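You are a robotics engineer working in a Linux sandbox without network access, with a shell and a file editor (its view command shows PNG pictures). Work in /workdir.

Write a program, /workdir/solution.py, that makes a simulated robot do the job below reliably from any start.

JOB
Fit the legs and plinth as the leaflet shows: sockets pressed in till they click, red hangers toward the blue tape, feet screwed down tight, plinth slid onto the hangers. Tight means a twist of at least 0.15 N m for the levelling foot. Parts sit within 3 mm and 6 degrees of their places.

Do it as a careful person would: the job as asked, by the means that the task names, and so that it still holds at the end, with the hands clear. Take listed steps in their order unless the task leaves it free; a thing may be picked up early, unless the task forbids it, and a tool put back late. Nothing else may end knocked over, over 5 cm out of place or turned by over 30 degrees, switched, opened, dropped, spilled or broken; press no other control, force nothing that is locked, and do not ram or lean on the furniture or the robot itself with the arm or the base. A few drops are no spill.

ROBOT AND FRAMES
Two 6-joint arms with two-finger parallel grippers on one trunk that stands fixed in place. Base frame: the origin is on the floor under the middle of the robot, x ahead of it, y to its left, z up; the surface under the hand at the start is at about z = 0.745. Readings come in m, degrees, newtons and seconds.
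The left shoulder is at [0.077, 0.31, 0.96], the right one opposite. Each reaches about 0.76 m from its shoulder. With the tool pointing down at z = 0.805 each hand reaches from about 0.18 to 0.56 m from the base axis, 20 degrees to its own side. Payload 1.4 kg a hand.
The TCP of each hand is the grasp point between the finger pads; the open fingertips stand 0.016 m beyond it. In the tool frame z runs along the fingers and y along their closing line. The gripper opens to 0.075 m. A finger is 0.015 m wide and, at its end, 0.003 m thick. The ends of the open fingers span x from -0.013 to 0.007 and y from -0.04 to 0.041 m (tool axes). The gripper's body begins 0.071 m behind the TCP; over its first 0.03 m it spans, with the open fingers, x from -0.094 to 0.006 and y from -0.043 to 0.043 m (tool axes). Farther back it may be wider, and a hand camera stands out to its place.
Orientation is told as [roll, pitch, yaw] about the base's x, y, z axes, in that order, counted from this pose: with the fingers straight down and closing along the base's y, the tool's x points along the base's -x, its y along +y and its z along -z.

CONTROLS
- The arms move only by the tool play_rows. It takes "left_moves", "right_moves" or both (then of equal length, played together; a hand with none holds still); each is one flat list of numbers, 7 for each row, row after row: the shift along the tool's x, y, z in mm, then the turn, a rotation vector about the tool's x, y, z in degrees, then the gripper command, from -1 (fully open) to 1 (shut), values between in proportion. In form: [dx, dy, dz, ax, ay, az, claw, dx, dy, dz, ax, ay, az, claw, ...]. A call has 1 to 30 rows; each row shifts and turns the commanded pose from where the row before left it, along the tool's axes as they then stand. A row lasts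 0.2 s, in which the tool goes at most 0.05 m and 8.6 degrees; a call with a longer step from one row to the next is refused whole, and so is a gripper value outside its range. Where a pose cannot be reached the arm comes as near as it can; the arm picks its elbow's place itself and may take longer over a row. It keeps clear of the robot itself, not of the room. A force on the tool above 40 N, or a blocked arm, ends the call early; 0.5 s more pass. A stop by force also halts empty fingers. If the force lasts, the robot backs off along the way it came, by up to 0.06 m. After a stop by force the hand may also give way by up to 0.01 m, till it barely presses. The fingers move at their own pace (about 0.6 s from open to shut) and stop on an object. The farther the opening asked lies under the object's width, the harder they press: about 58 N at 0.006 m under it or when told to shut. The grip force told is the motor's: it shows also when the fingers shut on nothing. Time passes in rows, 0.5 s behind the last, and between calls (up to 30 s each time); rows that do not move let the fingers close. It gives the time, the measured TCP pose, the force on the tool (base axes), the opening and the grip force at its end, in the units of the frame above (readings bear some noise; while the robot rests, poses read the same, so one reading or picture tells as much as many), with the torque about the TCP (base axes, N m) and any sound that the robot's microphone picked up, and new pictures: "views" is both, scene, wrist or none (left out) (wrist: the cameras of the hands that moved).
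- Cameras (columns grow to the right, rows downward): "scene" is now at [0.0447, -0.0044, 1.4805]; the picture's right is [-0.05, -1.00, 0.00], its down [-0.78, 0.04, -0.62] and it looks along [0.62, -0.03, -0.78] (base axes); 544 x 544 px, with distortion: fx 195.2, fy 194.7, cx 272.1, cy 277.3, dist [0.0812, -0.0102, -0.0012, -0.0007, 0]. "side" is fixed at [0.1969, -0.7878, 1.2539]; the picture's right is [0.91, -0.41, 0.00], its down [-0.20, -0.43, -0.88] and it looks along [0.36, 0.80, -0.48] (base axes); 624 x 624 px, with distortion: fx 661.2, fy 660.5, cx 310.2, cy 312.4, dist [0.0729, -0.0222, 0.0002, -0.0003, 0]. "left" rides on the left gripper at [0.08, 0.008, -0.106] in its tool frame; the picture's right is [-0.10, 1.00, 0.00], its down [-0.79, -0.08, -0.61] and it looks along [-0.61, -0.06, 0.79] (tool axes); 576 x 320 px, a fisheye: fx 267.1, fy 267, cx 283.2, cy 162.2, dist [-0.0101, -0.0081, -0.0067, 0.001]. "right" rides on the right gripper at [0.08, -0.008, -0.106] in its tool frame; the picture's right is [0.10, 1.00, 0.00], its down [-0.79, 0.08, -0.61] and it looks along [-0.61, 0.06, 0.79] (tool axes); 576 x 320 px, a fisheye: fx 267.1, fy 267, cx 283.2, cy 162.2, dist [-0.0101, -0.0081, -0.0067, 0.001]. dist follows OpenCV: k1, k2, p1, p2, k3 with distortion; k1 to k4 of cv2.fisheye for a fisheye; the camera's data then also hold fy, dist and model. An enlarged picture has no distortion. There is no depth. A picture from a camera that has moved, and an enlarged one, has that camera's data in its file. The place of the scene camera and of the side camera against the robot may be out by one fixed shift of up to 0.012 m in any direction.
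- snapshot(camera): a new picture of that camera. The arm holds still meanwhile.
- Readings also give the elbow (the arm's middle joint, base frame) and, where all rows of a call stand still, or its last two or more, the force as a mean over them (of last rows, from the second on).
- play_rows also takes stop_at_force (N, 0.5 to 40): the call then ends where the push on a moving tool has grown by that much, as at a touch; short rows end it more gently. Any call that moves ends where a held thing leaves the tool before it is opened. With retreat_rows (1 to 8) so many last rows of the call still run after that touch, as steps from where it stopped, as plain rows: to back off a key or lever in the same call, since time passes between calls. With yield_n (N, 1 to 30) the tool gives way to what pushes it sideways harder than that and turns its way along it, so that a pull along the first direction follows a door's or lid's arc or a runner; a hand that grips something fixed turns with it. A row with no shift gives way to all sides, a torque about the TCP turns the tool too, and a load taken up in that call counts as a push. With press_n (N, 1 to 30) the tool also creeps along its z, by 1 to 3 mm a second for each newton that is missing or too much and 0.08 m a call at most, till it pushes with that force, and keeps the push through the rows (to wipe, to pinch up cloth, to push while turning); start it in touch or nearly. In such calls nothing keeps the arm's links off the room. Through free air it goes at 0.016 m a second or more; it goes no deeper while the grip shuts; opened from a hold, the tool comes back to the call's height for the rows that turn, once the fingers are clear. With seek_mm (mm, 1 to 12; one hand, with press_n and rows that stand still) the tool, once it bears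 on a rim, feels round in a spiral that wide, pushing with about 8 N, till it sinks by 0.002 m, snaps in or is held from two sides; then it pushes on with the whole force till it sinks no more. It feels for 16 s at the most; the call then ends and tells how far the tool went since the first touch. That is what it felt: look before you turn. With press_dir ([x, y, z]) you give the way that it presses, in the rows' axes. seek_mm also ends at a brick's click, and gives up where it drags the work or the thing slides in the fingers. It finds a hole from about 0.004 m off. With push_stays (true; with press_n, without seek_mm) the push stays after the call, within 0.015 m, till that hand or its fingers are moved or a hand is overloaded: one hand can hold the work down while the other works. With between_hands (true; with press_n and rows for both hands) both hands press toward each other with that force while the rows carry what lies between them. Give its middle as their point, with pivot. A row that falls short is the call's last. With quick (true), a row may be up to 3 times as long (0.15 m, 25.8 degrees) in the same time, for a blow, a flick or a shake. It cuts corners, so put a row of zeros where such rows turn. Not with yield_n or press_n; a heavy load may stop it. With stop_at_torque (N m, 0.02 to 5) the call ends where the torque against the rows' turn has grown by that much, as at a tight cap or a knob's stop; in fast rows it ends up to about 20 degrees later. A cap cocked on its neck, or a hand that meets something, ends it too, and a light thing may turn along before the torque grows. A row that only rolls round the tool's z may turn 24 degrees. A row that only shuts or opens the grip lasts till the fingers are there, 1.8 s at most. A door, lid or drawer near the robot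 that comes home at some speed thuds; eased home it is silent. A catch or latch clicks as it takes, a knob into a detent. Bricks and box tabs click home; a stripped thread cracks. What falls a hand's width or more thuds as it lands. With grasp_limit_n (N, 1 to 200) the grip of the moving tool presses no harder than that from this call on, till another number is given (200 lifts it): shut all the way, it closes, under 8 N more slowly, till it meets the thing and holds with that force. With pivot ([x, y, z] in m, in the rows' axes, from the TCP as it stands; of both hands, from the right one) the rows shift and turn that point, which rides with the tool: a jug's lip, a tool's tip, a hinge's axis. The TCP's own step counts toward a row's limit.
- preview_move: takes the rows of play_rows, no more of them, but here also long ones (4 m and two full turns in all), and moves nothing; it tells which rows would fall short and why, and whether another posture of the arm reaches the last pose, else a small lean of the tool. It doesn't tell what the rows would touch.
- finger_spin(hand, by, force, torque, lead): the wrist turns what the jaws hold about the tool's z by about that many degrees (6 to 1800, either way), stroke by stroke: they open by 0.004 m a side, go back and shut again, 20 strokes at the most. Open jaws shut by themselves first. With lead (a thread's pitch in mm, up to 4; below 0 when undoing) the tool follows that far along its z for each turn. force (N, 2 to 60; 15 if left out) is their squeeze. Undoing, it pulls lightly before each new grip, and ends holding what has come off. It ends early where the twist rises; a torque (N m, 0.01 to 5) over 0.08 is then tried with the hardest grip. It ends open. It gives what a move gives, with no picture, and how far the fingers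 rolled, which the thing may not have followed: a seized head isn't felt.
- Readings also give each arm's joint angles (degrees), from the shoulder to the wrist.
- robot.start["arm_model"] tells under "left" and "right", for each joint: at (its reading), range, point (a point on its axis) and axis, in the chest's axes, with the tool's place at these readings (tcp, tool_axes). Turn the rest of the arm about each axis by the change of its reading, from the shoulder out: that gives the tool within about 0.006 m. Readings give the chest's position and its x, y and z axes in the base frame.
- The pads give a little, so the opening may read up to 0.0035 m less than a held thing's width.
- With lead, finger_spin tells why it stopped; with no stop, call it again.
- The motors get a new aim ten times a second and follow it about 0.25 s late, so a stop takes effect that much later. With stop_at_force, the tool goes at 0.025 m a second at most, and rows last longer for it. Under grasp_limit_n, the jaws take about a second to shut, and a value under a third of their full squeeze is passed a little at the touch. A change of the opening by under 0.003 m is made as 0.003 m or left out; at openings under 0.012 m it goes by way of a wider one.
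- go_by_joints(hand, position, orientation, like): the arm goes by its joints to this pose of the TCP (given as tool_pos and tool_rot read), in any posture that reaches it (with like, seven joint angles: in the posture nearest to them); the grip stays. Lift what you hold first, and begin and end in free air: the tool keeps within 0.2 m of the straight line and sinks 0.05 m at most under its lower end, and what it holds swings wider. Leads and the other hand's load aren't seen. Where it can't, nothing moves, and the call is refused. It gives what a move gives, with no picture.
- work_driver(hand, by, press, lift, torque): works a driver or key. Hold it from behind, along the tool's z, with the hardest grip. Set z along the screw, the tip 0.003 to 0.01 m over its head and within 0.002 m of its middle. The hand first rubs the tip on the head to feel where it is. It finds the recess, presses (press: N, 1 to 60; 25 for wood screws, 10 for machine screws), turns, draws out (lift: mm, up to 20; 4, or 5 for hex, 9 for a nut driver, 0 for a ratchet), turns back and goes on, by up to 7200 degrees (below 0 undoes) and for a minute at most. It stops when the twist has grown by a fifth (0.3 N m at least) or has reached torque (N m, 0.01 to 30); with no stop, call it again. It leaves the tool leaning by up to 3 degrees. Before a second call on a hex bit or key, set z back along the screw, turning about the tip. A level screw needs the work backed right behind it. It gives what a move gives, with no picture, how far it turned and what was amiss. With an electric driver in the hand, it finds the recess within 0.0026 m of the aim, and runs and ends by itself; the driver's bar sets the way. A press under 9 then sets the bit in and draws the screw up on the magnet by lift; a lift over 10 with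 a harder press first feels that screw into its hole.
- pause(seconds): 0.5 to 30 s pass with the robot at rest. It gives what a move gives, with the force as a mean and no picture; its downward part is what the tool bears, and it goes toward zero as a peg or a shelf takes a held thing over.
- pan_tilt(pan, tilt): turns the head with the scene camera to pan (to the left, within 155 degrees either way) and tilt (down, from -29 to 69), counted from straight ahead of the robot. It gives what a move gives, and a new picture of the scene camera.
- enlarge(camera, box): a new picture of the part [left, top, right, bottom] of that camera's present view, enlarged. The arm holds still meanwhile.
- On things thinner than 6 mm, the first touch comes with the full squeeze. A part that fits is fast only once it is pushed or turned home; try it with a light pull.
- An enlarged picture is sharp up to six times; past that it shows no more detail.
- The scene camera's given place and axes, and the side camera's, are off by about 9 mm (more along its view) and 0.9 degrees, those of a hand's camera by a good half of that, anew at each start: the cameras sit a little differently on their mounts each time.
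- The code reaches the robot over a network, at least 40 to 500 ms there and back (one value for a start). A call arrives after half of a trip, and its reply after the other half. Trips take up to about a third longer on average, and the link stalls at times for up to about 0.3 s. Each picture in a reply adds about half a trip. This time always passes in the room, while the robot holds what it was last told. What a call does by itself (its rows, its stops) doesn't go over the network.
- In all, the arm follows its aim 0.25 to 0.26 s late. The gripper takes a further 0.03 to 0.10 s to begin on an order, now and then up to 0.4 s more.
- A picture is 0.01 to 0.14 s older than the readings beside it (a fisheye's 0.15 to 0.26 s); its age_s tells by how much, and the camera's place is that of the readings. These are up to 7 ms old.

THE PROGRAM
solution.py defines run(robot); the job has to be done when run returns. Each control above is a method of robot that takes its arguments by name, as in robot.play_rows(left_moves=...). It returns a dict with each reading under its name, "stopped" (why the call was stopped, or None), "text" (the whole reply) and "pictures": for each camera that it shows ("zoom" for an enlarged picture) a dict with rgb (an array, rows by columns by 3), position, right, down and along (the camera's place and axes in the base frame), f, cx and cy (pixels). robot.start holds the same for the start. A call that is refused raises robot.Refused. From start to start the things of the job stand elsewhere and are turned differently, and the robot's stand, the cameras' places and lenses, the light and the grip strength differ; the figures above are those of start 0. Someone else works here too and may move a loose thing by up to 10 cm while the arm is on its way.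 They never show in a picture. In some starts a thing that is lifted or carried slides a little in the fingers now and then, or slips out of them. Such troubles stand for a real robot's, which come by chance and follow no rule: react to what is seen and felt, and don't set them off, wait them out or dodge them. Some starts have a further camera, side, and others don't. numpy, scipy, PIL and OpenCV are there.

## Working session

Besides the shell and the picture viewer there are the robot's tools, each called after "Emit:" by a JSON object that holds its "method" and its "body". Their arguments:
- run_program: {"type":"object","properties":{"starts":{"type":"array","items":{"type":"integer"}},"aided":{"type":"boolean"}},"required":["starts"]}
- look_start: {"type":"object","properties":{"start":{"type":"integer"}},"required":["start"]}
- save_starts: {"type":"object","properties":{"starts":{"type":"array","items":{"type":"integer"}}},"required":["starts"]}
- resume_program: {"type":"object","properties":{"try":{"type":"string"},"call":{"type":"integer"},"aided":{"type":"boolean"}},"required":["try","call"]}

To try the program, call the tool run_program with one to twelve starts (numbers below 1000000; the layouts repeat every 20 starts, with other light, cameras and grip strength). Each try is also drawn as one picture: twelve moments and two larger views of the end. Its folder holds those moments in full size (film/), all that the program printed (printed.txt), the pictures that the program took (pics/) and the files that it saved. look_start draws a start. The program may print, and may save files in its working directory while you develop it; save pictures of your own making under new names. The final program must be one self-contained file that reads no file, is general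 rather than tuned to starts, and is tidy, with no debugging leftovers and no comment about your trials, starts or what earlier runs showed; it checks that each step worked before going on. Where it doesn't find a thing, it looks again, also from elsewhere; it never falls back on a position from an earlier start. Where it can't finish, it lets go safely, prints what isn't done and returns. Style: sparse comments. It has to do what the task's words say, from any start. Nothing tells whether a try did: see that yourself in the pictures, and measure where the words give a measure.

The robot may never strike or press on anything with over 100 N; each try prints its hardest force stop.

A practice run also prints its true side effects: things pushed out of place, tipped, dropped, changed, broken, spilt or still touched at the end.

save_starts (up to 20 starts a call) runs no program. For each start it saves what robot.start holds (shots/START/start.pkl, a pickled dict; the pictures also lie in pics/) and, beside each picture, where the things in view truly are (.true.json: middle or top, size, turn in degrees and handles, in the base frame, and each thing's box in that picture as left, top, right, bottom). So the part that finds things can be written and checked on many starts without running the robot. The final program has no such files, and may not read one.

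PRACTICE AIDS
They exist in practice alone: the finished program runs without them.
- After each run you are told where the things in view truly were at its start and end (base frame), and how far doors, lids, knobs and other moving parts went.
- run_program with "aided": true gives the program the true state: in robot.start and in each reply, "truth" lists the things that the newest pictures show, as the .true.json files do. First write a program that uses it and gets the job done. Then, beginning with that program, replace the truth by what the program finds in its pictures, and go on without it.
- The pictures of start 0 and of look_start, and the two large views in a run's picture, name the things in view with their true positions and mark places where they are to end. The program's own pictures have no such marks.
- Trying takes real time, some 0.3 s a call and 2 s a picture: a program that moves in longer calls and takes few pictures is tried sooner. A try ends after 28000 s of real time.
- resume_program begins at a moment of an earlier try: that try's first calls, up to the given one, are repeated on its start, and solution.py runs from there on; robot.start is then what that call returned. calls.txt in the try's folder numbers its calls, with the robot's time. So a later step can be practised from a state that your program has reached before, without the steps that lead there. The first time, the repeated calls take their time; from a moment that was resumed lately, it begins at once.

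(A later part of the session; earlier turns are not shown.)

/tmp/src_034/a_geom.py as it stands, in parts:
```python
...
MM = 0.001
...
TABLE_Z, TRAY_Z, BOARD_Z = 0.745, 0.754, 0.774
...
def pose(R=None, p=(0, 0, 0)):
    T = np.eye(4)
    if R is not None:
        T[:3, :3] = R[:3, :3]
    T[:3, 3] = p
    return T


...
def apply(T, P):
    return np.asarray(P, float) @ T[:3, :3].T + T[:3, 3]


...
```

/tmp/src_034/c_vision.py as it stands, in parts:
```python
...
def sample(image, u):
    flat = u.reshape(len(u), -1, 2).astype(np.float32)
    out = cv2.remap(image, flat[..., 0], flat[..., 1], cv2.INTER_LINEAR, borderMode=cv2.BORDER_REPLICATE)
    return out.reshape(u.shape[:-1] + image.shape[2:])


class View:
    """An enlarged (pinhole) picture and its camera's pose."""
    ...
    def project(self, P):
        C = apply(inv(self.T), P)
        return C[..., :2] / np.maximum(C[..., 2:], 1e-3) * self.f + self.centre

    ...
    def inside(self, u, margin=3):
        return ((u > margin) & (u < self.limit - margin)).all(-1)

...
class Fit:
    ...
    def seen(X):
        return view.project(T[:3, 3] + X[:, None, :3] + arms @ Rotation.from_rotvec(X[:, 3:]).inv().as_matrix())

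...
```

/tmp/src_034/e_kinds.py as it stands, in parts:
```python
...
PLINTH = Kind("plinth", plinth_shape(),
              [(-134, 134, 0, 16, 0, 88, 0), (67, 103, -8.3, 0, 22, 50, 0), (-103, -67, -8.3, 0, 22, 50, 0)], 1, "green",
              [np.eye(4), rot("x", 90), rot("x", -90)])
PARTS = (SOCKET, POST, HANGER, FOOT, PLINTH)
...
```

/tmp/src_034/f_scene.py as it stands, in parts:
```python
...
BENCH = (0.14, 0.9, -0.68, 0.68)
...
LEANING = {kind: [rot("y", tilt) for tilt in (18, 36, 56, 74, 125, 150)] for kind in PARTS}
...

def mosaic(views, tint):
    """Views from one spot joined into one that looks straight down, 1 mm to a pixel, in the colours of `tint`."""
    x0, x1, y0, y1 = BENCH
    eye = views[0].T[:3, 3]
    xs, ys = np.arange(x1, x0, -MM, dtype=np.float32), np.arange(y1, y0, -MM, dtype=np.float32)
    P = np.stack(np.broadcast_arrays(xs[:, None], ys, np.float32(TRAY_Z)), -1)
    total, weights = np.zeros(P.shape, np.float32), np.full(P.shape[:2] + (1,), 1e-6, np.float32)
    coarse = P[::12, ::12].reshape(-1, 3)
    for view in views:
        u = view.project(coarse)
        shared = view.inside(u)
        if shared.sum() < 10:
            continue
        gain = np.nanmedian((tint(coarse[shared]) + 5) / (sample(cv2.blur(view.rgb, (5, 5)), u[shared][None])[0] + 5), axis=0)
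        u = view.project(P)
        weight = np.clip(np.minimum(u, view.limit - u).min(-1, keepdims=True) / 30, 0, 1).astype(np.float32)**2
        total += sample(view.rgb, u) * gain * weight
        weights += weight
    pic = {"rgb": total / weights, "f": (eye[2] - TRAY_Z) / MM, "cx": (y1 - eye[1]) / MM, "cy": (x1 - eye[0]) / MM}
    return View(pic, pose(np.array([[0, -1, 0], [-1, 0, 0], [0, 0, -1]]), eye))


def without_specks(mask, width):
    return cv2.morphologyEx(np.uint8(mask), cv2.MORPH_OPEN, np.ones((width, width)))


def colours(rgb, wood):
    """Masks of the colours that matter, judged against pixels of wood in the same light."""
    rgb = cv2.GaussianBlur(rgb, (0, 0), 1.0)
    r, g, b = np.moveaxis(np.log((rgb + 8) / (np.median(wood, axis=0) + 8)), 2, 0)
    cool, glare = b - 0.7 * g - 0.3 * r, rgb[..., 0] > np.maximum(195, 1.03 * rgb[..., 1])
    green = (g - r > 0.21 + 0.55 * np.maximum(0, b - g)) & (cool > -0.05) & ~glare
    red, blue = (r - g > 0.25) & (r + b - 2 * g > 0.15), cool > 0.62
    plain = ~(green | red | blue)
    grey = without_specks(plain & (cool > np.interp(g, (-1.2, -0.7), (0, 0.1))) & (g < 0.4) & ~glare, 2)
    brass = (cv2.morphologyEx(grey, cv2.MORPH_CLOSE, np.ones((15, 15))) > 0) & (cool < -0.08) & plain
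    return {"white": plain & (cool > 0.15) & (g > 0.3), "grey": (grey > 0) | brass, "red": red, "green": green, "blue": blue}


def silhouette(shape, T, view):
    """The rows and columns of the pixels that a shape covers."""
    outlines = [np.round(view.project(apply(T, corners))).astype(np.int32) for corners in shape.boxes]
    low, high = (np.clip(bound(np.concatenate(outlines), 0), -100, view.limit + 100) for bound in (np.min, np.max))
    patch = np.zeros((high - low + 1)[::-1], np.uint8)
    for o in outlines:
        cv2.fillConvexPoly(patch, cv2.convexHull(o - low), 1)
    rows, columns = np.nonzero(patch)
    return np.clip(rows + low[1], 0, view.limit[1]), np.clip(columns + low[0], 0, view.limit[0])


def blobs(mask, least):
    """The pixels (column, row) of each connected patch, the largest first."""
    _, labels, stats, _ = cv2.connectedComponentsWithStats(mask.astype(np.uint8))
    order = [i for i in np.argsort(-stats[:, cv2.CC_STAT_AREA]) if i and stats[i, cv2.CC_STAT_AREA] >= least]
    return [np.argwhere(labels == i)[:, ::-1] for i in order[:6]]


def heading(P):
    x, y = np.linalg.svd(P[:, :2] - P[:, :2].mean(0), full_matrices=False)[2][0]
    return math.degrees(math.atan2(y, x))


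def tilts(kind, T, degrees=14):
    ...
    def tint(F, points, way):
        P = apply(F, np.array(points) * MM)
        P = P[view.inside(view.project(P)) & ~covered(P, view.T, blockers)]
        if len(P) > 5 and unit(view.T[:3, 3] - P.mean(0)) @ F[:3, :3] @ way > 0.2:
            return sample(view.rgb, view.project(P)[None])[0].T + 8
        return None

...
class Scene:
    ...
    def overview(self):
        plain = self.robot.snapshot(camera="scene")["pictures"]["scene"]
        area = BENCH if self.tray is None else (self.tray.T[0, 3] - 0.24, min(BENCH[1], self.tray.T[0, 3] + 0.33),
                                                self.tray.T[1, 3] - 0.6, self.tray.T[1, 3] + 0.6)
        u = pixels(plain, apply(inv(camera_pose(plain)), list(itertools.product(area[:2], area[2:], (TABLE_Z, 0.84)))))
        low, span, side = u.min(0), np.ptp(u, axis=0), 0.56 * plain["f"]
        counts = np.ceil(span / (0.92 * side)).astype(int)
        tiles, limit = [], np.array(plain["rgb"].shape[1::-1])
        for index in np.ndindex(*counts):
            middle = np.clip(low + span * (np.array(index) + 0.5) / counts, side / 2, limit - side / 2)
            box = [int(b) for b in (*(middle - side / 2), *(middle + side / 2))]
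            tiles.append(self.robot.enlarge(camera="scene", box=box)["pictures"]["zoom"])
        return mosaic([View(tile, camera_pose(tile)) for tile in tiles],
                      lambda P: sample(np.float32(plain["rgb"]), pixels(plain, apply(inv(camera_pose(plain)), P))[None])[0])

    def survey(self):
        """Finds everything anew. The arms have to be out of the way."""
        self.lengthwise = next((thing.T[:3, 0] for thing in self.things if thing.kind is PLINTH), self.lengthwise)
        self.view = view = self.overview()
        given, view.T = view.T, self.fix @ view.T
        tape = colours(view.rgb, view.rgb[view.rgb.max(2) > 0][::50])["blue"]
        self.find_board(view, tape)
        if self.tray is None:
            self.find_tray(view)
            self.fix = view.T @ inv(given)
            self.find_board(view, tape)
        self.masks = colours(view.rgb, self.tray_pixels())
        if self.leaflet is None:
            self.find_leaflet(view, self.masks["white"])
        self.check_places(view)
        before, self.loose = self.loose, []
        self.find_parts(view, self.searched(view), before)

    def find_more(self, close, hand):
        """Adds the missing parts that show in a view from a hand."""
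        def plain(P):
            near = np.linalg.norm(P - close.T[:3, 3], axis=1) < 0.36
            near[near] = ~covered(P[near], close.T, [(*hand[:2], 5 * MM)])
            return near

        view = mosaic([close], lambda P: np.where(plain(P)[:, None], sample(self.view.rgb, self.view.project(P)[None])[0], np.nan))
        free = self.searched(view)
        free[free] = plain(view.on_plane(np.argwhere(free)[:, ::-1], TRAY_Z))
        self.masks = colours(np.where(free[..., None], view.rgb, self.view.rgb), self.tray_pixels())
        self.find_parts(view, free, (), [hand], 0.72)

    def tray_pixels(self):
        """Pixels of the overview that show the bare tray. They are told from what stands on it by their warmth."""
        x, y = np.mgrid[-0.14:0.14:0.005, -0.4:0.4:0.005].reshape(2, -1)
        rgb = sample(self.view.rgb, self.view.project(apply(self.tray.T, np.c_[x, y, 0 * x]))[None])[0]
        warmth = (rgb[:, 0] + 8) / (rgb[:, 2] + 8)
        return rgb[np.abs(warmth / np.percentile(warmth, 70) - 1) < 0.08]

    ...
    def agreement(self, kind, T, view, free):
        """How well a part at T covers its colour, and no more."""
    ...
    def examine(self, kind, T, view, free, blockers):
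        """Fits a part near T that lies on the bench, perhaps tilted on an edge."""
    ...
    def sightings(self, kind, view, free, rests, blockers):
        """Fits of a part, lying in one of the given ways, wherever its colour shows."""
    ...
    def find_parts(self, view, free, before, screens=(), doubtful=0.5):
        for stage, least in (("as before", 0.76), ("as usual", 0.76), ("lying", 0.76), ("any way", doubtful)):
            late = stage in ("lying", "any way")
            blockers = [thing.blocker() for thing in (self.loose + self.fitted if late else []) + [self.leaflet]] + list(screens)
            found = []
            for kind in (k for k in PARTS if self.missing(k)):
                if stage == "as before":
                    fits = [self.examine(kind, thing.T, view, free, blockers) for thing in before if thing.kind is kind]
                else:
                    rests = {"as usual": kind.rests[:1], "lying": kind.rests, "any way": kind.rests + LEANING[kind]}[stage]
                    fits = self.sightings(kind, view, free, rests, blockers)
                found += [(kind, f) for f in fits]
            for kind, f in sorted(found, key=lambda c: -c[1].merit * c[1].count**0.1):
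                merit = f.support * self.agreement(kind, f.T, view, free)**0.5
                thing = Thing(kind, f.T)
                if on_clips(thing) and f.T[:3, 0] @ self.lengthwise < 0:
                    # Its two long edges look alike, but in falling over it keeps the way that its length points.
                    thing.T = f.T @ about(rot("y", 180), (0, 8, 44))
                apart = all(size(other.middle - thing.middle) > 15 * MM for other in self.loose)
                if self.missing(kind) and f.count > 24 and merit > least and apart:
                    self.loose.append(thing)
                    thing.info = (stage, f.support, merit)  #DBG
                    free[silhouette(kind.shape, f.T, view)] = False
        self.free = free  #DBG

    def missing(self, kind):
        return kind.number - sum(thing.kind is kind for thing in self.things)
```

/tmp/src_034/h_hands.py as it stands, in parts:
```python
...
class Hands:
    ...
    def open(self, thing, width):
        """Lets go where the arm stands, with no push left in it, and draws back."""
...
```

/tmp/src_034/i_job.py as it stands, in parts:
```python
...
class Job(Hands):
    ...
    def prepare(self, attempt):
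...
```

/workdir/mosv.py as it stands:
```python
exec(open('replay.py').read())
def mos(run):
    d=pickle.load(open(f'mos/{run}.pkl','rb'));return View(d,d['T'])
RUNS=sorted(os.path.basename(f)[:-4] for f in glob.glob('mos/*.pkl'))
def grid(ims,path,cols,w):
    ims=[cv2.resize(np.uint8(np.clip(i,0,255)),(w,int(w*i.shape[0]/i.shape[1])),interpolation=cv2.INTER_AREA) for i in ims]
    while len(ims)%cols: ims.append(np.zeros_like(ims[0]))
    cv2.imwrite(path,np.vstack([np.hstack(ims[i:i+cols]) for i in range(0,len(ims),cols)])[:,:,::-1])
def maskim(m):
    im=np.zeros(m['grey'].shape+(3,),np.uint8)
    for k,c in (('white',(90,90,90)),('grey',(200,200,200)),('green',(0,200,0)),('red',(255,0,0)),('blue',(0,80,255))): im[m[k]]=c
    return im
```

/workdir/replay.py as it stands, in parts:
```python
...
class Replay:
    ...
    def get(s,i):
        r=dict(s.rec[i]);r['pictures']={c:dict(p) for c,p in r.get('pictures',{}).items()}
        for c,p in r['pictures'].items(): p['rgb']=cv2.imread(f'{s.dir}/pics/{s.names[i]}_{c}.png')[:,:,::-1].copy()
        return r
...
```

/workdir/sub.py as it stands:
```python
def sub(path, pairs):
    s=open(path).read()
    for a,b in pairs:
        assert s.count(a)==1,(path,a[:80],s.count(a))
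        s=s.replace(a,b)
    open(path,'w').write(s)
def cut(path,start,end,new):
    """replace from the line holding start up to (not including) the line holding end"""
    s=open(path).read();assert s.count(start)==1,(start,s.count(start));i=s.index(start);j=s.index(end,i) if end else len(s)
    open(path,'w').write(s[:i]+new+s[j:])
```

View /tmp/a.png

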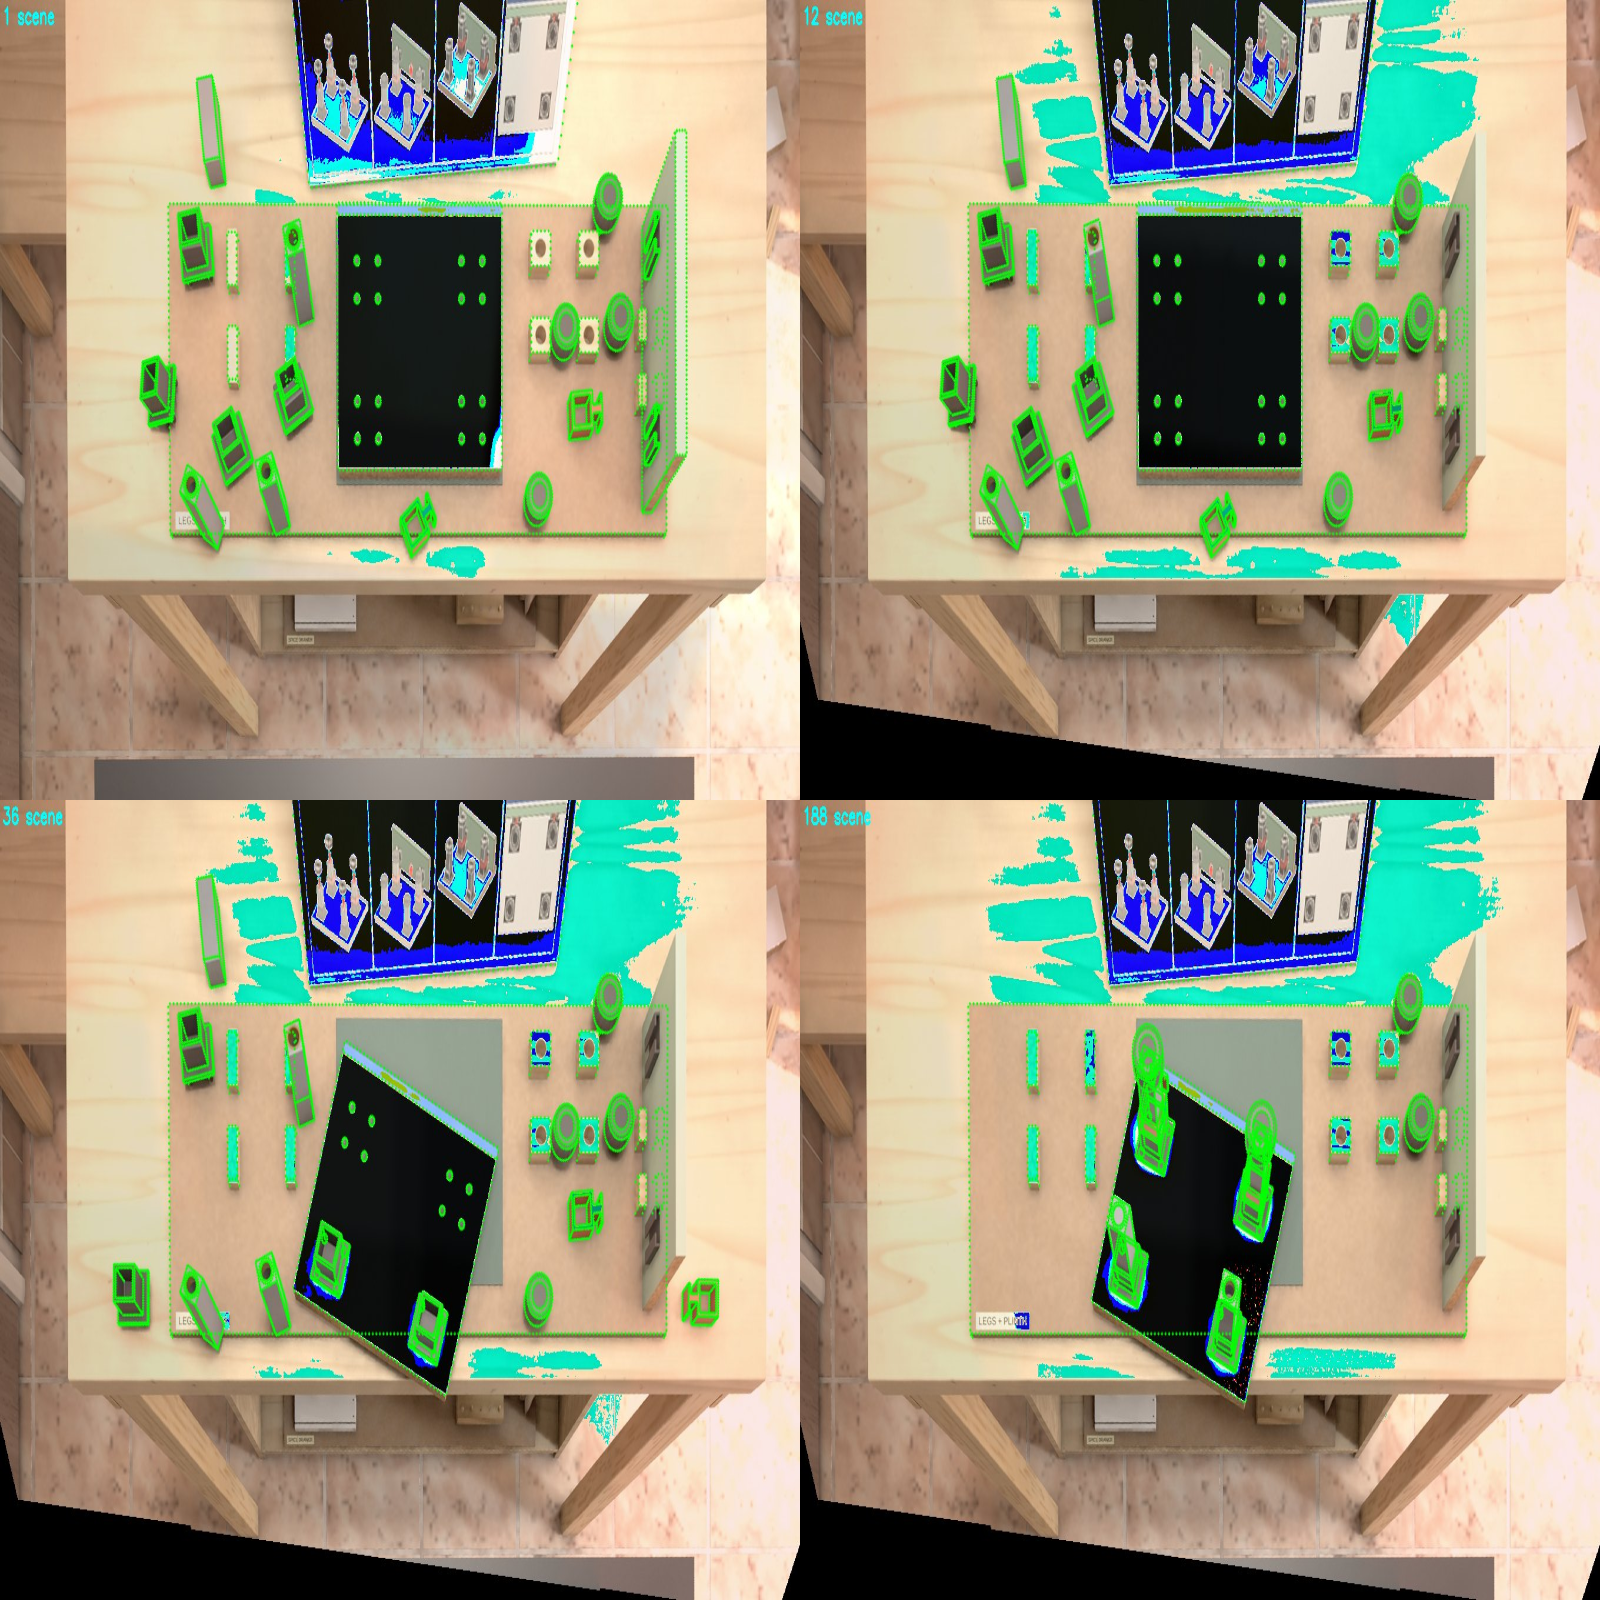

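```bash
cd /workdir; cat > /tmp/t.py <<'EOF'
exec(open('mosv.py').read())
def log(*a): pass
dbg=log
R=Replay('034_start301');job=Job(R)
_ex=Scene.examine
def ex(s,kind,T,view,free,blockers):
    f=_ex(s,kind,T,view,free,blockers)
    if kind is PLINTH: print('  plinth',np.round(apply(f.T,kind.shape.middle),3),f'sup {f.support:.2f} n {f.count} agree {s.agreement(kind,f.T,view,free):.2f}')
    return f
Scene.examine=ex
ims=[]
def dbg_scene(s):
    print('survey',[s.missing(k) for k in PARTS],np.median(s.tray_pixels(),0));ims.extend([s.view.rgb,maskim(s.masks)])
    b=cv2.blur(s.view.rgb,(5,5));print([b[int(y*1.7),int(x*1.7)].round() for x,y in ((681,150),(662,200),(662,120),(650,260))])
job.prepare(0)
grid(ims,'/tmp/a.png',2,900)
EOF
python3 /tmp/t.py
```

```text
  plinth [ 0.543 -0.409  0.8  ] sup 0.88 n 583 agree 0.75
  plinth [ 0.544 -0.406  0.804] sup 0.72 n 575 agree 0.71
  plinth [ 0.543 -0.409  0.8  ] sup 0.88 n 583 agree 0.75
  plinth [0.338 0.378 0.79 ] sup 0.29 n 586 agree 0.26
  plinth [0.341 0.38  0.789] sup 0.23 n 279 agree 0.27
  plinth [0.336 0.36  0.794] sup 0.30 n 586 agree 0.26
  plinth [0.358 0.374 0.797] sup 0.41 n 279 agree 0.20
  plinth [0.313 0.393 0.791] sup 0.33 n 579 agree 0.10
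survey [0, 0, 0, 0, 0] [190.504 138.633  99.257]
[array([217., 219., 181.], dtype=float32), array([128., 126.,  92.], dtype=float32), array([120., 121.,  91.], dtype=float32), array([78., 72., 53.], dtype=float32)]
  plinth [ 0.542 -0.408  0.8  ] sup 0.86 n 583 agree 0.48
  plinth [ 0.568 -0.408  0.8  ] sup 0.50 n 583 agree 0.46
  plinth [ 0.578 -0.419  0.795] sup 0.63 n 279 agree 0.47
  plinth [ 0.567 -0.407  0.802] sup 0.51 n 583 agree 0.45
  plinth [ 0.568 -0.408  0.8  ] sup 0.50 n 583 agree 0.46
  plinth [ 0.578 -0.419  0.795] sup 0.63 n 279 agree 0.47
  plinth [ 0.567 -0.407  0.802] sup 0.51 n 583 agree 0.45
  plinth [ 0.568 -0.408  0.8  ] sup 0.50 n 583 agree 0.46
  plinth [ 0.578 -0.428  0.785] sup 0.41 n 416 agree 0.36
  plinth [ 0.577 -0.427  0.785] sup 0.41 n 416 agree 0.35
  plinth [ 0.572 -0.423  0.792] sup 0.40 n 414 agree 0.36
  plinth [ 0.612 -0.409  0.775] sup 0.48 n 279 agree 0.35
survey [0, 0, 0, 0, 1] [185.174 137.316  99.054]
[array([221., 219., 180.], dtype=float32), array([128., 125.,  92.], dtype=float32), array([126., 123.,  92.], dtype=float32), array([76., 69., 50.], dtype=float32)]
```

View /tmp/a.png

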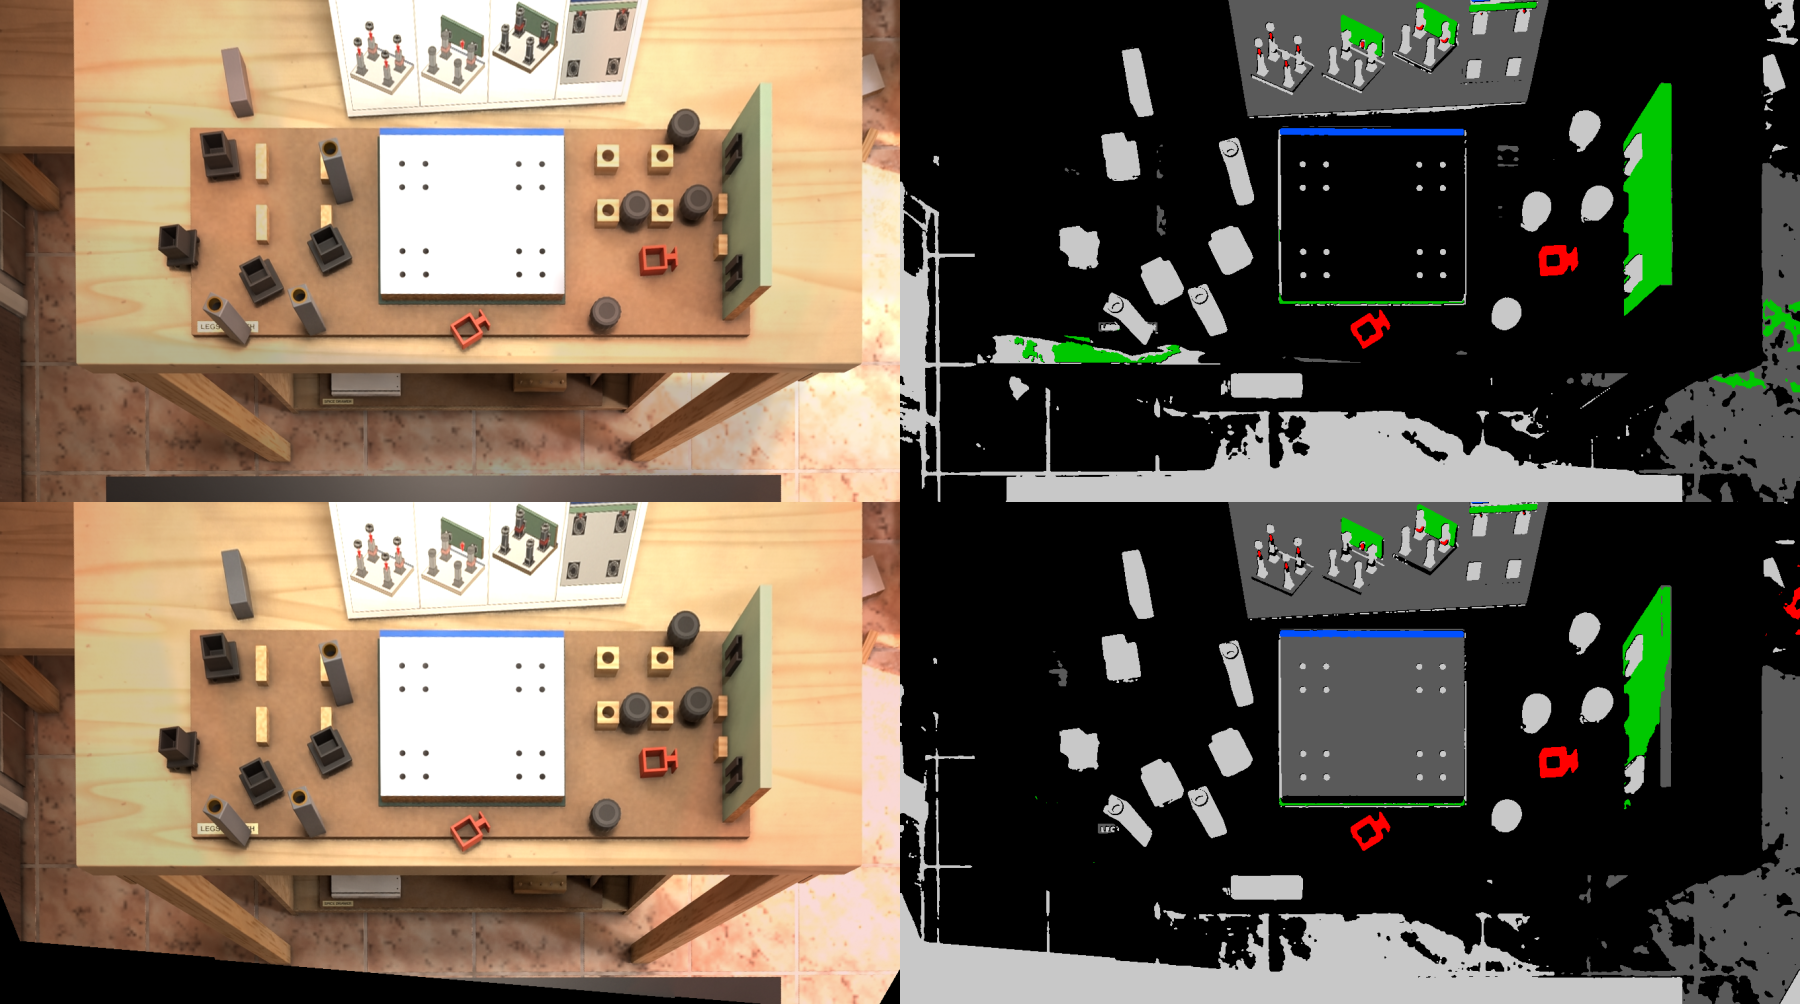

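```bash
cd /workdir; cat > /tmp/t.py <<'EOF'
exec(open('mosv.py').read())
R=Replay('034_start301')
i=[i for i,r in enumerate(R.rec) if i and r['call']=='snapshot' and 'scene' in r.get('pictures',{})][1]
ims=[cv2.resize(R.get(i)['pictures']['scene']['rgb'],(544,544))];i+=1
while R.rec[i]['call']=='enlarge': ims.append(cv2.resize(R.get(i)['pictures']['zoom']['rgb'],(544,544)));i+=1
grid(ims,'/tmp/a.png',4,400)
EOF
python3 /tmp/t.py
```

```text
(no output)
```

View /tmp/a.png

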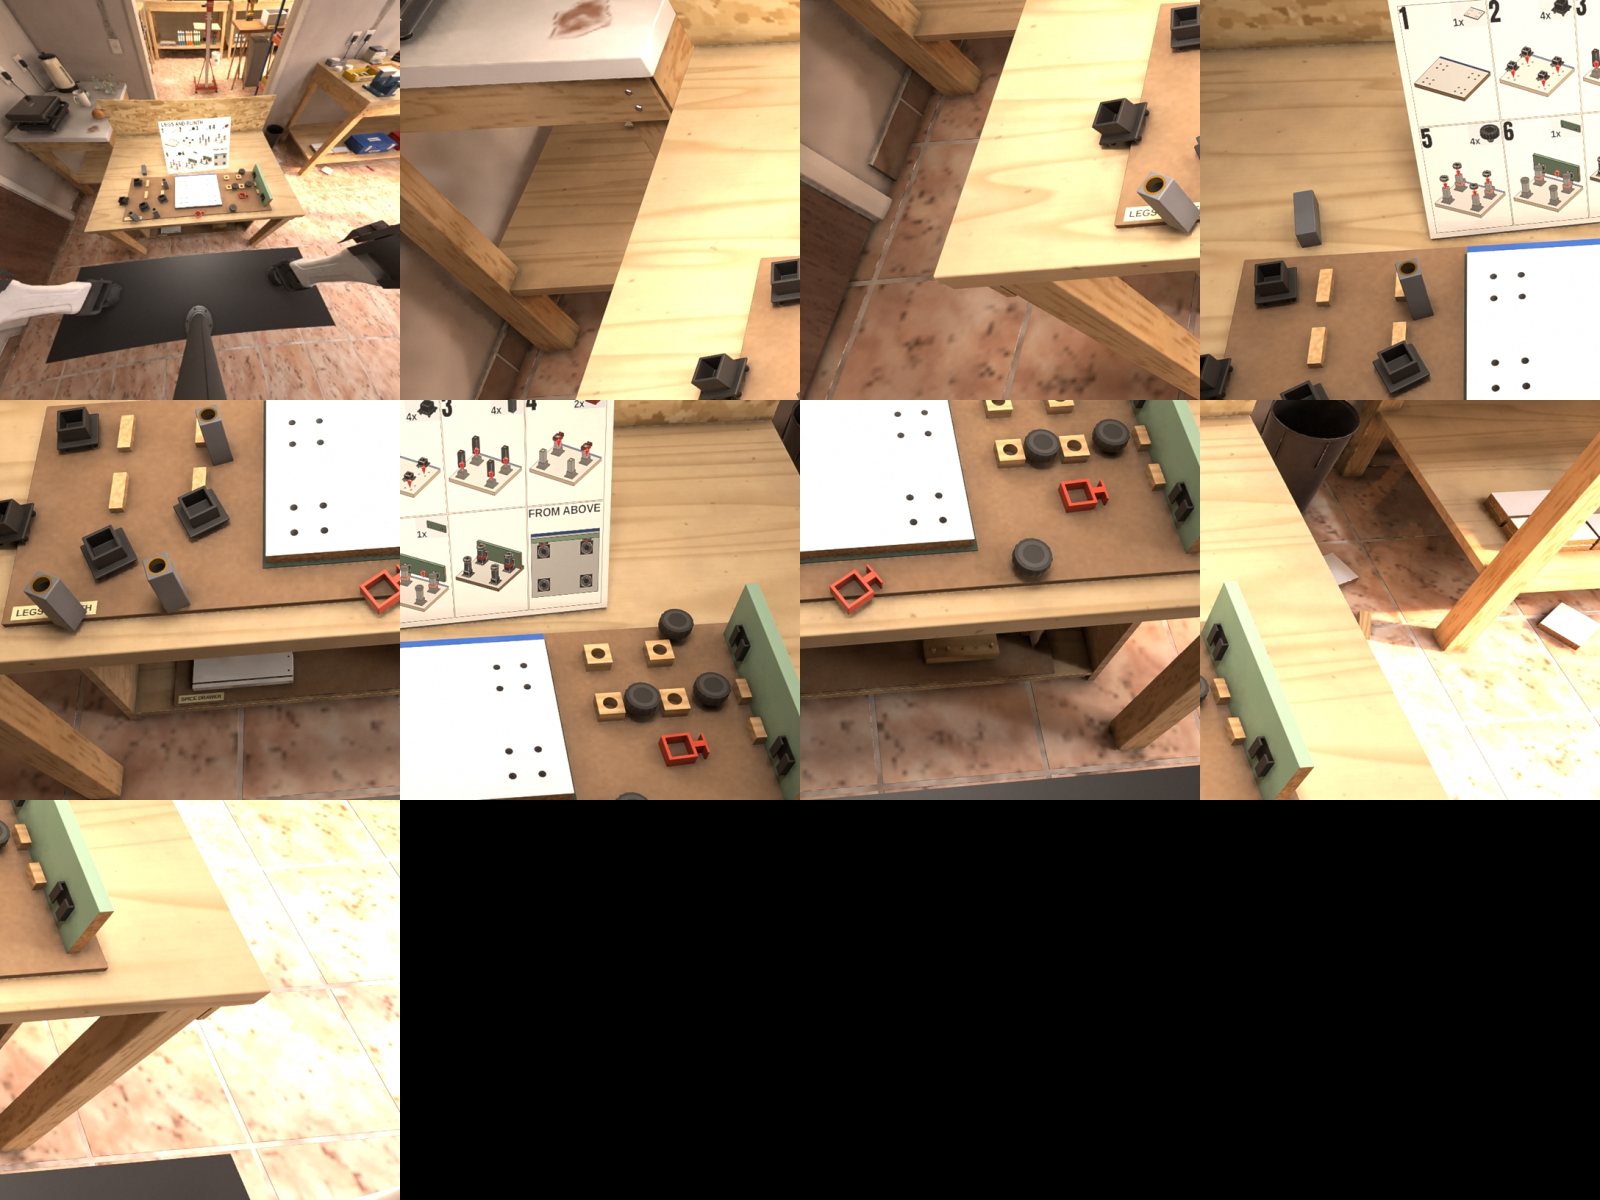

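```bash
cd /workdir; cat > /tmp/ed.py <<'EOF'
import sys;sys.path.insert(0,'/workdir')
from sub import *
sub('src/f_scene.py',[
('''        shared = view.inside(u)
        if shared.sum() < 10:
            continue
        gain = np.nanmedian((tint(coarse[shared]) + 5) / (sample(cv2.blur(view.rgb, (5, 5)), u[shared][None])[0] + 5), axis=0)
''','''        wanted, seen = tint(coarse), sample(cv2.blur(view.rgb, (5, 5)), u[None])[0]
        shared = view.inside(u) & (np.maximum(wanted, seen).max(1) < 232)
        if shared.sum() < 10:
            continue
        gain = np.median((wanted[shared] + 5) / (seen[shared] + 5), axis=0)
        log("gain", gain, shared.sum())  #DBG
'''),
('''                if stage == "as before":
                    fits = [self.examine(kind, thing.T, view, free, blockers) for thing in before if thing.kind is kind]
                else:
                    rests = {"as usual": kind.rests[:1], "lying": kind.rests, "any way": kind.rests + LEANING[kind]}[stage]
                    fits = self.sightings(kind, view, free, rests, blockers)
                found += [(kind, f) for f in fits]
''','''                fits = []
                if stage in ("as before", "any way"):
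                    fits += [self.examine(kind, thing.T, view, free, blockers) for thing in before if thing.kind is kind]
                if stage != "as before":
                    rests = {"as usual": kind.rests[:1], "lying": kind.rests, "any way": kind.rests + LEANING[kind]}[stage]
                    fits += self.sightings(kind, view, free, rests, blockers)
                found += [(kind, f) for f in fits]
''')])
EOF
python3 /tmp/ed.py; cat > /tmp/t.py <<'EOF'
exec(open('mosv.py').read())
def log(*a):
    if a[0]=='gain': print(*a)
dbg=lambda *a:None
R=Replay('034_start301');job=Job(R)
_ex=Scene.examine
def ex(s,kind,T,view,free,blockers):
    f=_ex(s,kind,T,view,free,blockers)
    if kind is PLINTH: print('  plinth',np.round(apply(f.T,kind.shape.middle),3),f'sup {f.support:.2f} n {f.count} agree {s.agreement(kind,f.T,view,free):.2f}')
    return f
Scene.examine=ex
ims=[]
def dbg_scene(s):
    print('survey',[s.missing(k) for k in PARTS],np.median(s.tray_pixels(),0));ims.extend([s.view.rgb,maskim(s.masks)])
job.prepare(0)
grid(ims,'/tmp/a.png',2,900)
EOF
python3 /tmp/t.py
```

```text
gain [0.639 0.636 0.631] 76
gain [0.589 0.587 0.583] 304
gain [0.743 0.744 0.742] 320
gain [0.815 0.814 0.807] 437
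gain [0.76  0.757 0.753] 821
gain [0.625 0.623 0.62 ] 539
gain [1.356 1.363 1.371] 456
gain [1.142 1.145 1.15 ] 1023
gain [0.619 0.612 0.609] 501
gain [0.972 0.967 0.967] 657
gain [0.836 0.827 0.825] 810
gain [0.62  0.612 0.607] 324
gain [0.851 0.871 0.873] 32
gain [1.016 1.015 0.997] 38
gain [0.819 0.817 0.811] 35
  plinth [ 0.543 -0.409  0.8  ] sup 0.88 n 583 agree 0.75
  plinth [ 0.543 -0.409  0.799] sup 0.88 n 583 agree 0.75
  plinth [ 0.543 -0.409  0.8  ] sup 0.88 n 583 agree 0.75
  plinth [0.426 0.414 0.8  ] sup 0.29 n 593 agree 0.36
  plinth [0.7   0.409 0.792] sup 0.23 n 571 agree 0.28
  plinth [0.549 0.405 0.798] sup 0.14 n 573 agree 0.31
  plinth [0.616 0.418 0.801] sup 0.25 n 569 agree 0.35
  plinth [0.431 0.413 0.797] sup 0.26 n 583 agree 0.35
survey [0, 0, 0, 0, 0] [187.652 139.815 100.643]
gain [0.768 0.764 0.765] 379
gain [0.741 0.741 0.738] 756
gain [1.193 1.196 1.199] 579
gain [1.038 1.041 1.041] 1175
gain [1.195 1.195 1.198] 701
gain [1.056 1.056 1.059] 1148
gain [0.825 0.821 0.824] 259
gain [0.84  0.837 0.835] 359
  plinth [ 0.542 -0.408  0.8  ] sup 0.86 n 583 agree 0.64
  plinth [ 0.54  -0.436  0.799] sup 0.20 n 279 agree 0.56
  plinth [ 0.54  -0.434  0.798] sup 0.24 n 279 agree 0.57
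  plinth [ 0.531 -0.43   0.796] sup 0.27 n 573 agree 0.54
  plinth [0.515 0.418 0.79 ] sup 0.10 n 279 agree 0.31
  plinth [0.677 0.408 0.794] sup 0.09 n 254 agree 0.19
  plinth [0.675 0.41  0.797] sup 0.08 n 249 agree 0.20
  plinth [0.481 0.44  0.79 ] sup 0.08 n 279 agree 0.19
  plinth [0.479 0.449 0.795] sup 0.08 n 279 agree 0.19
  plinth [ 0.54  -0.436  0.799] sup 0.20 n 279 agree 0.56
  plinth [ 0.54  -0.434  0.798] sup 0.24 n 279 agree 0.57
  plinth [ 0.531 -0.43   0.796] sup 0.27 n 573 agree 0.54
  plinth [0.541 0.5   0.757] sup 0.31 n 279 agree 0.39
  plinth [0.536 0.499 0.76 ] sup 0.31 n 279 agree 0.40
  plinth [0.541 0.499 0.758] sup 0.31 n 279 agree 0.39
  plinth [0.719 0.495 0.761] sup 0.33 n 279 agree 0.31
  plinth [0.707 0.49  0.768] sup 0.34 n 279 agree 0.33
  plinth [ 0.542 -0.408  0.8  ] sup 0.86 n 583 agree 0.64
  plinth [ 0.562 -0.451  0.784] sup 0.29 n 464 agree 0.34
  plinth [0.525 0.487 0.767] sup 0.28 n 279 agree 0.44
  plinth [0.526 0.486 0.769] sup 0.28 n 279 agree 0.44
  plinth [0.541 0.5   0.757] sup 0.31 n 279 agree 0.39
  plinth [0.536 0.499 0.76 ] sup 0.31 n 279 agree 0.40
  plinth [ 0.564 -0.443  0.784] sup 0.25 n 598 agree 0.27
  plinth [0.514 0.481 0.778] sup 0.54 n 279 agree 0.40
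  plinth [ 0.565 -0.443  0.784] sup 0.25 n 601 agree 0.25
survey [0, 0, 0, 0, 0] [187.45  138.57   99.882]
```

View /tmp/a.png

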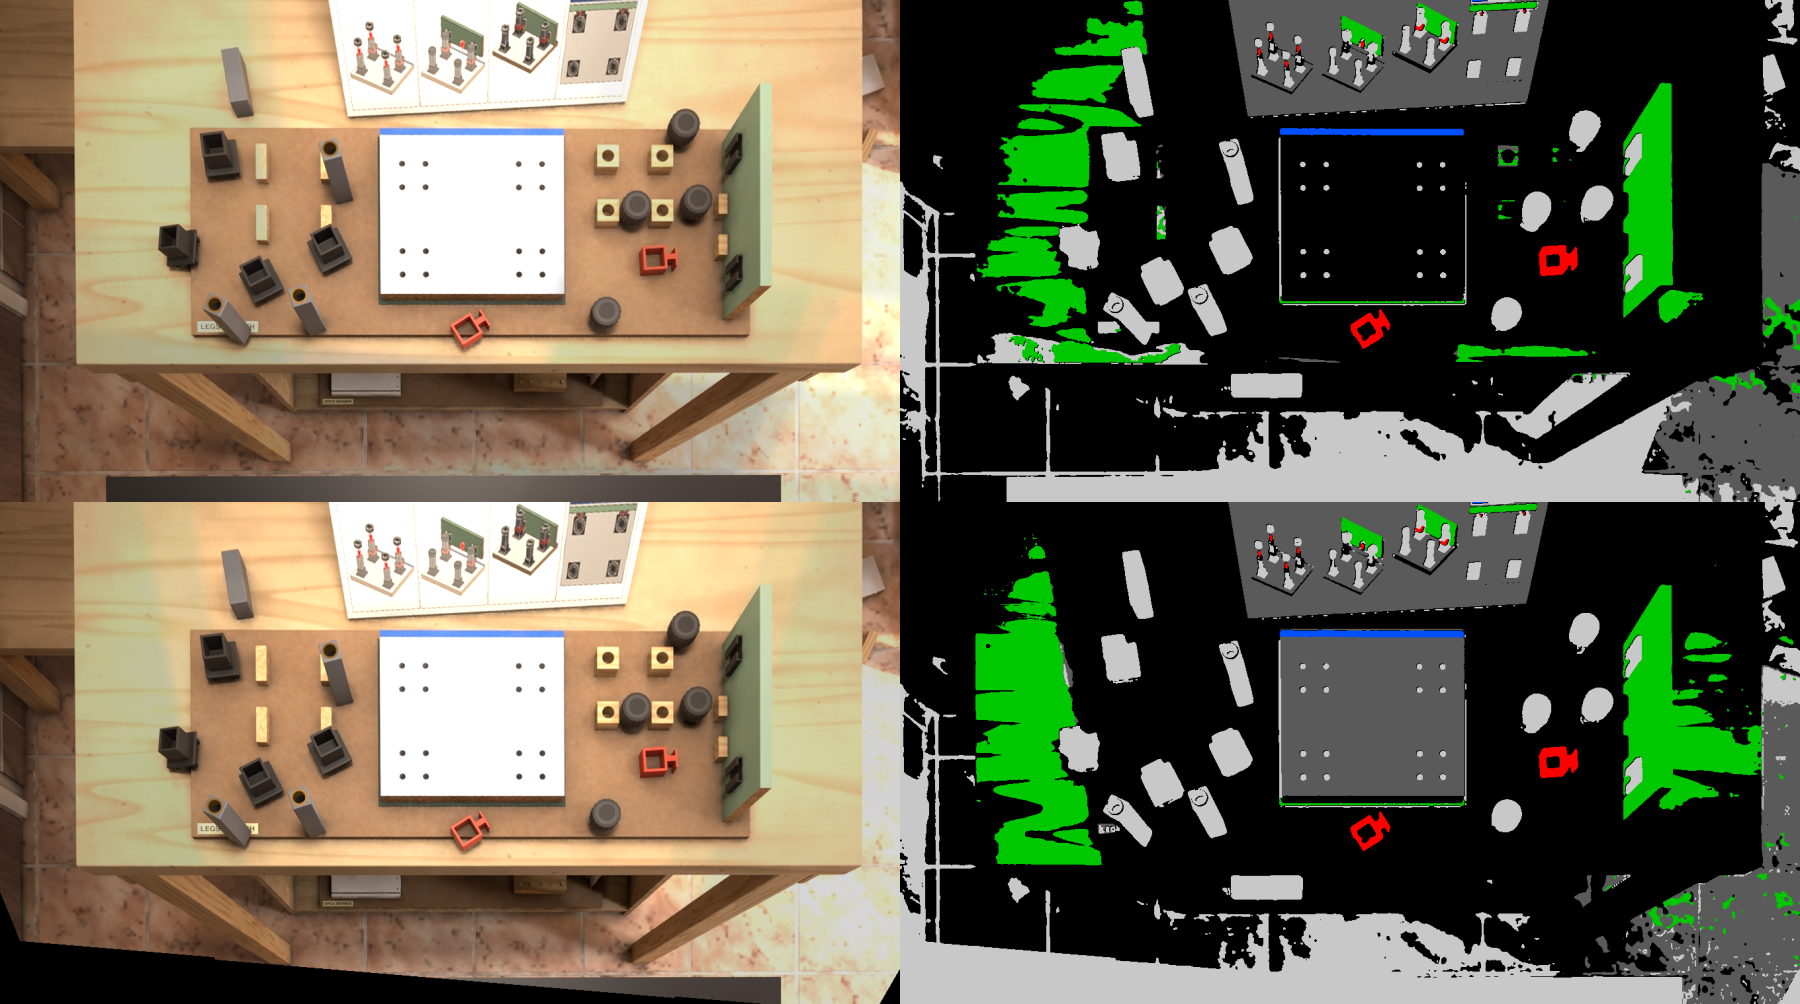

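```bash
cd /workdir; cat > /tmp/ed.py <<'EOF'
import sys;sys.path.insert(0,'/workdir')
from sub import *
cut('src/f_scene.py','def mosaic(views, tint):','def silhouette(','''def without_specks(mask, width):
    return cv2.morphologyEx(np.uint8(mask), cv2.MORPH_OPEN, np.ones((width, width)))


class Mosaic(View):
    """Views from one spot joined into one that looks straight down, 1 mm to a pixel, in the colours of `tint`."""

    def __init__(self, views, tint):
        x0, x1, y0, y1 = BENCH
        eye = views[0].T[:3, 3]
        xs, ys = np.arange(x1, x0, -MM, dtype=np.float32), np.arange(y1, y0, -MM, dtype=np.float32)
        P = np.stack(np.broadcast_arrays(xs[:, None], ys, np.float32(TRAY_Z)), -1)
        total, glare = np.zeros(P.shape, np.float32), np.zeros(P.shape[:2], np.float32)
        weights, coarse = glare + 1e-6, P[::12, ::12].reshape(-1, 3)
        wanted = tint(coarse)
        for view in views:
            u = view.project(coarse)
            seen = sample(cv2.blur(view.rgb, (5, 5)), u[None])[0]
            shared = view.inside(u) & (np.maximum(wanted, seen).max(1) < 232)
            if shared.sum() < 10:
                continue
            gain = np.median((wanted[shared] + 5) / (seen[shared] + 5), axis=0)
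            u = view.project(P)
            seen, weight = sample(view.rgb, u), np.clip(np.minimum(u, view.limit - u).min(-1) / 30, 0, 1).astype(np.float32)**2
            total += seen * gain * weight[..., None]
            glare += (seen[..., 0] > 244) * weight
            weights += weight
        pic = {"rgb": total / weights[..., None], "f": (eye[2] - TRAY_Z) / MM, "cx": (y1 - eye[1]) / MM, "cy": (x1 - eye[0]) / MM}
        super().__init__(pic, pose(np.array([[0, -1, 0], [-1, 0, 0], [0, 0, -1]]), eye))
        self.true_hue = cv2.blur(glare / weights, (3, 3)) < 0.25

    def colours(self, wood):
        """Masks of the colours that matter, judged against pixels of wood in the same light."""
        r, g, b = np.moveaxis(np.log((cv2.GaussianBlur(self.rgb, (0, 0), 1.0) + 8) / (np.median(wood, axis=0) + 8)), 2, 0)
        cool = b - 0.7 * g - 0.3 * r
        green = (g - r > 0.21 + 0.55 * np.maximum(0, b - g)) & (cool > -0.05) & self.true_hue
        red, blue = (r - g > 0.25) & (r + b - 2 * g > 0.15), cool > 0.62
        plain = ~(green | red | blue)
        grey = without_specks(plain & (cool > np.interp(g, (-1.2, -0.7), (0, 0.1))) & (g < 0.4) & self.true_hue, 2)
        brass = (cv2.morphologyEx(grey, cv2.MORPH_CLOSE, np.ones((15, 15))) > 0) & (cool < -0.08) & plain
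        return {"white": plain & (cool > 0.15) & (g > 0.3), "grey": (grey > 0) | brass, "red": red, "green": green, "blue": blue}


''')
sub('src/f_scene.py',[
('''        return mosaic([View(tile''','''        return Mosaic([View(tile'''),
('''colours(view.rgb, view.rgb[view.rgb.max(2) > 0][::50])''','''view.colours(view.rgb[view.rgb.max(2) > 0][::50])'''),
('''self.masks = colours(view.rgb, self.tray_pixels())''','''self.masks = view.colours(self.tray_pixels())'''),
('''view = mosaic([close]''','''view = Mosaic([close]'''),
('''colours(np.where(free[..., None], view.rgb, self.view.rgb), self.tray_pixels())''','''view.colours(self.tray_pixels())'''),
])
EOF
python3 /tmp/ed.py; python3 /tmp/t.py
```

```text
  plinth [ 0.543 -0.409  0.8  ] sup 0.87 n 583 agree 0.73
  plinth [ 0.544 -0.405  0.805] sup 0.72 n 575 agree 0.68
  plinth [ 0.543 -0.409  0.8  ] sup 0.88 n 583 agree 0.73
  plinth [ 0.543 -0.409  0.8  ] sup 0.87 n 583 agree 0.73
  plinth [ 0.544 -0.405  0.805] sup 0.72 n 575 agree 0.68
  plinth [ 0.543 -0.409  0.8  ] sup 0.88 n 583 agree 0.73
  plinth [ 0.543 -0.409  0.8  ] sup 0.87 n 583 agree 0.73
  plinth [ 0.544 -0.405  0.805] sup 0.72 n 575 agree 0.68
  plinth [ 0.543 -0.409  0.8  ] sup 0.88 n 583 agree 0.73
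  plinth [ 0.56  -0.428  0.785] sup 0.51 n 416 agree 0.38
  plinth [ 0.56  -0.428  0.784] sup 0.51 n 416 agree 0.38
survey [0, 0, 0, 0, 0] [187.652 139.815 100.643]
  plinth [ 0.542 -0.408  0.801] sup 0.86 n 583 agree 0.67
  plinth [ 0.543 -0.409  0.8  ] sup 0.87 n 583 agree 0.67
  plinth [ 0.543 -0.409  0.8  ] sup 0.87 n 583 agree 0.67
  plinth [ 0.545 -0.406  0.803] sup 0.65 n 573 agree 0.63
  plinth [ 0.543 -0.409  0.8  ] sup 0.87 n 583 agree 0.67
  plinth [ 0.543 -0.409  0.8  ] sup 0.87 n 583 agree 0.67
  plinth [ 0.545 -0.406  0.803] sup 0.65 n 573 agree 0.63
  plinth [ 0.542 -0.408  0.801] sup 0.86 n 583 agree 0.67
  plinth [ 0.543 -0.409  0.8  ] sup 0.87 n 583 agree 0.67
  plinth [ 0.543 -0.409  0.8  ] sup 0.87 n 583 agree 0.67
  plinth [ 0.545 -0.406  0.803] sup 0.65 n 573 agree 0.63
  plinth [ 0.553 -0.423  0.793] sup 0.59 n 505 agree 0.44
  plinth [ 0.56  -0.428  0.785] sup 0.51 n 417 agree 0.44
survey [0, 0, 0, 0, 0] [187.45  138.57   99.882]
```

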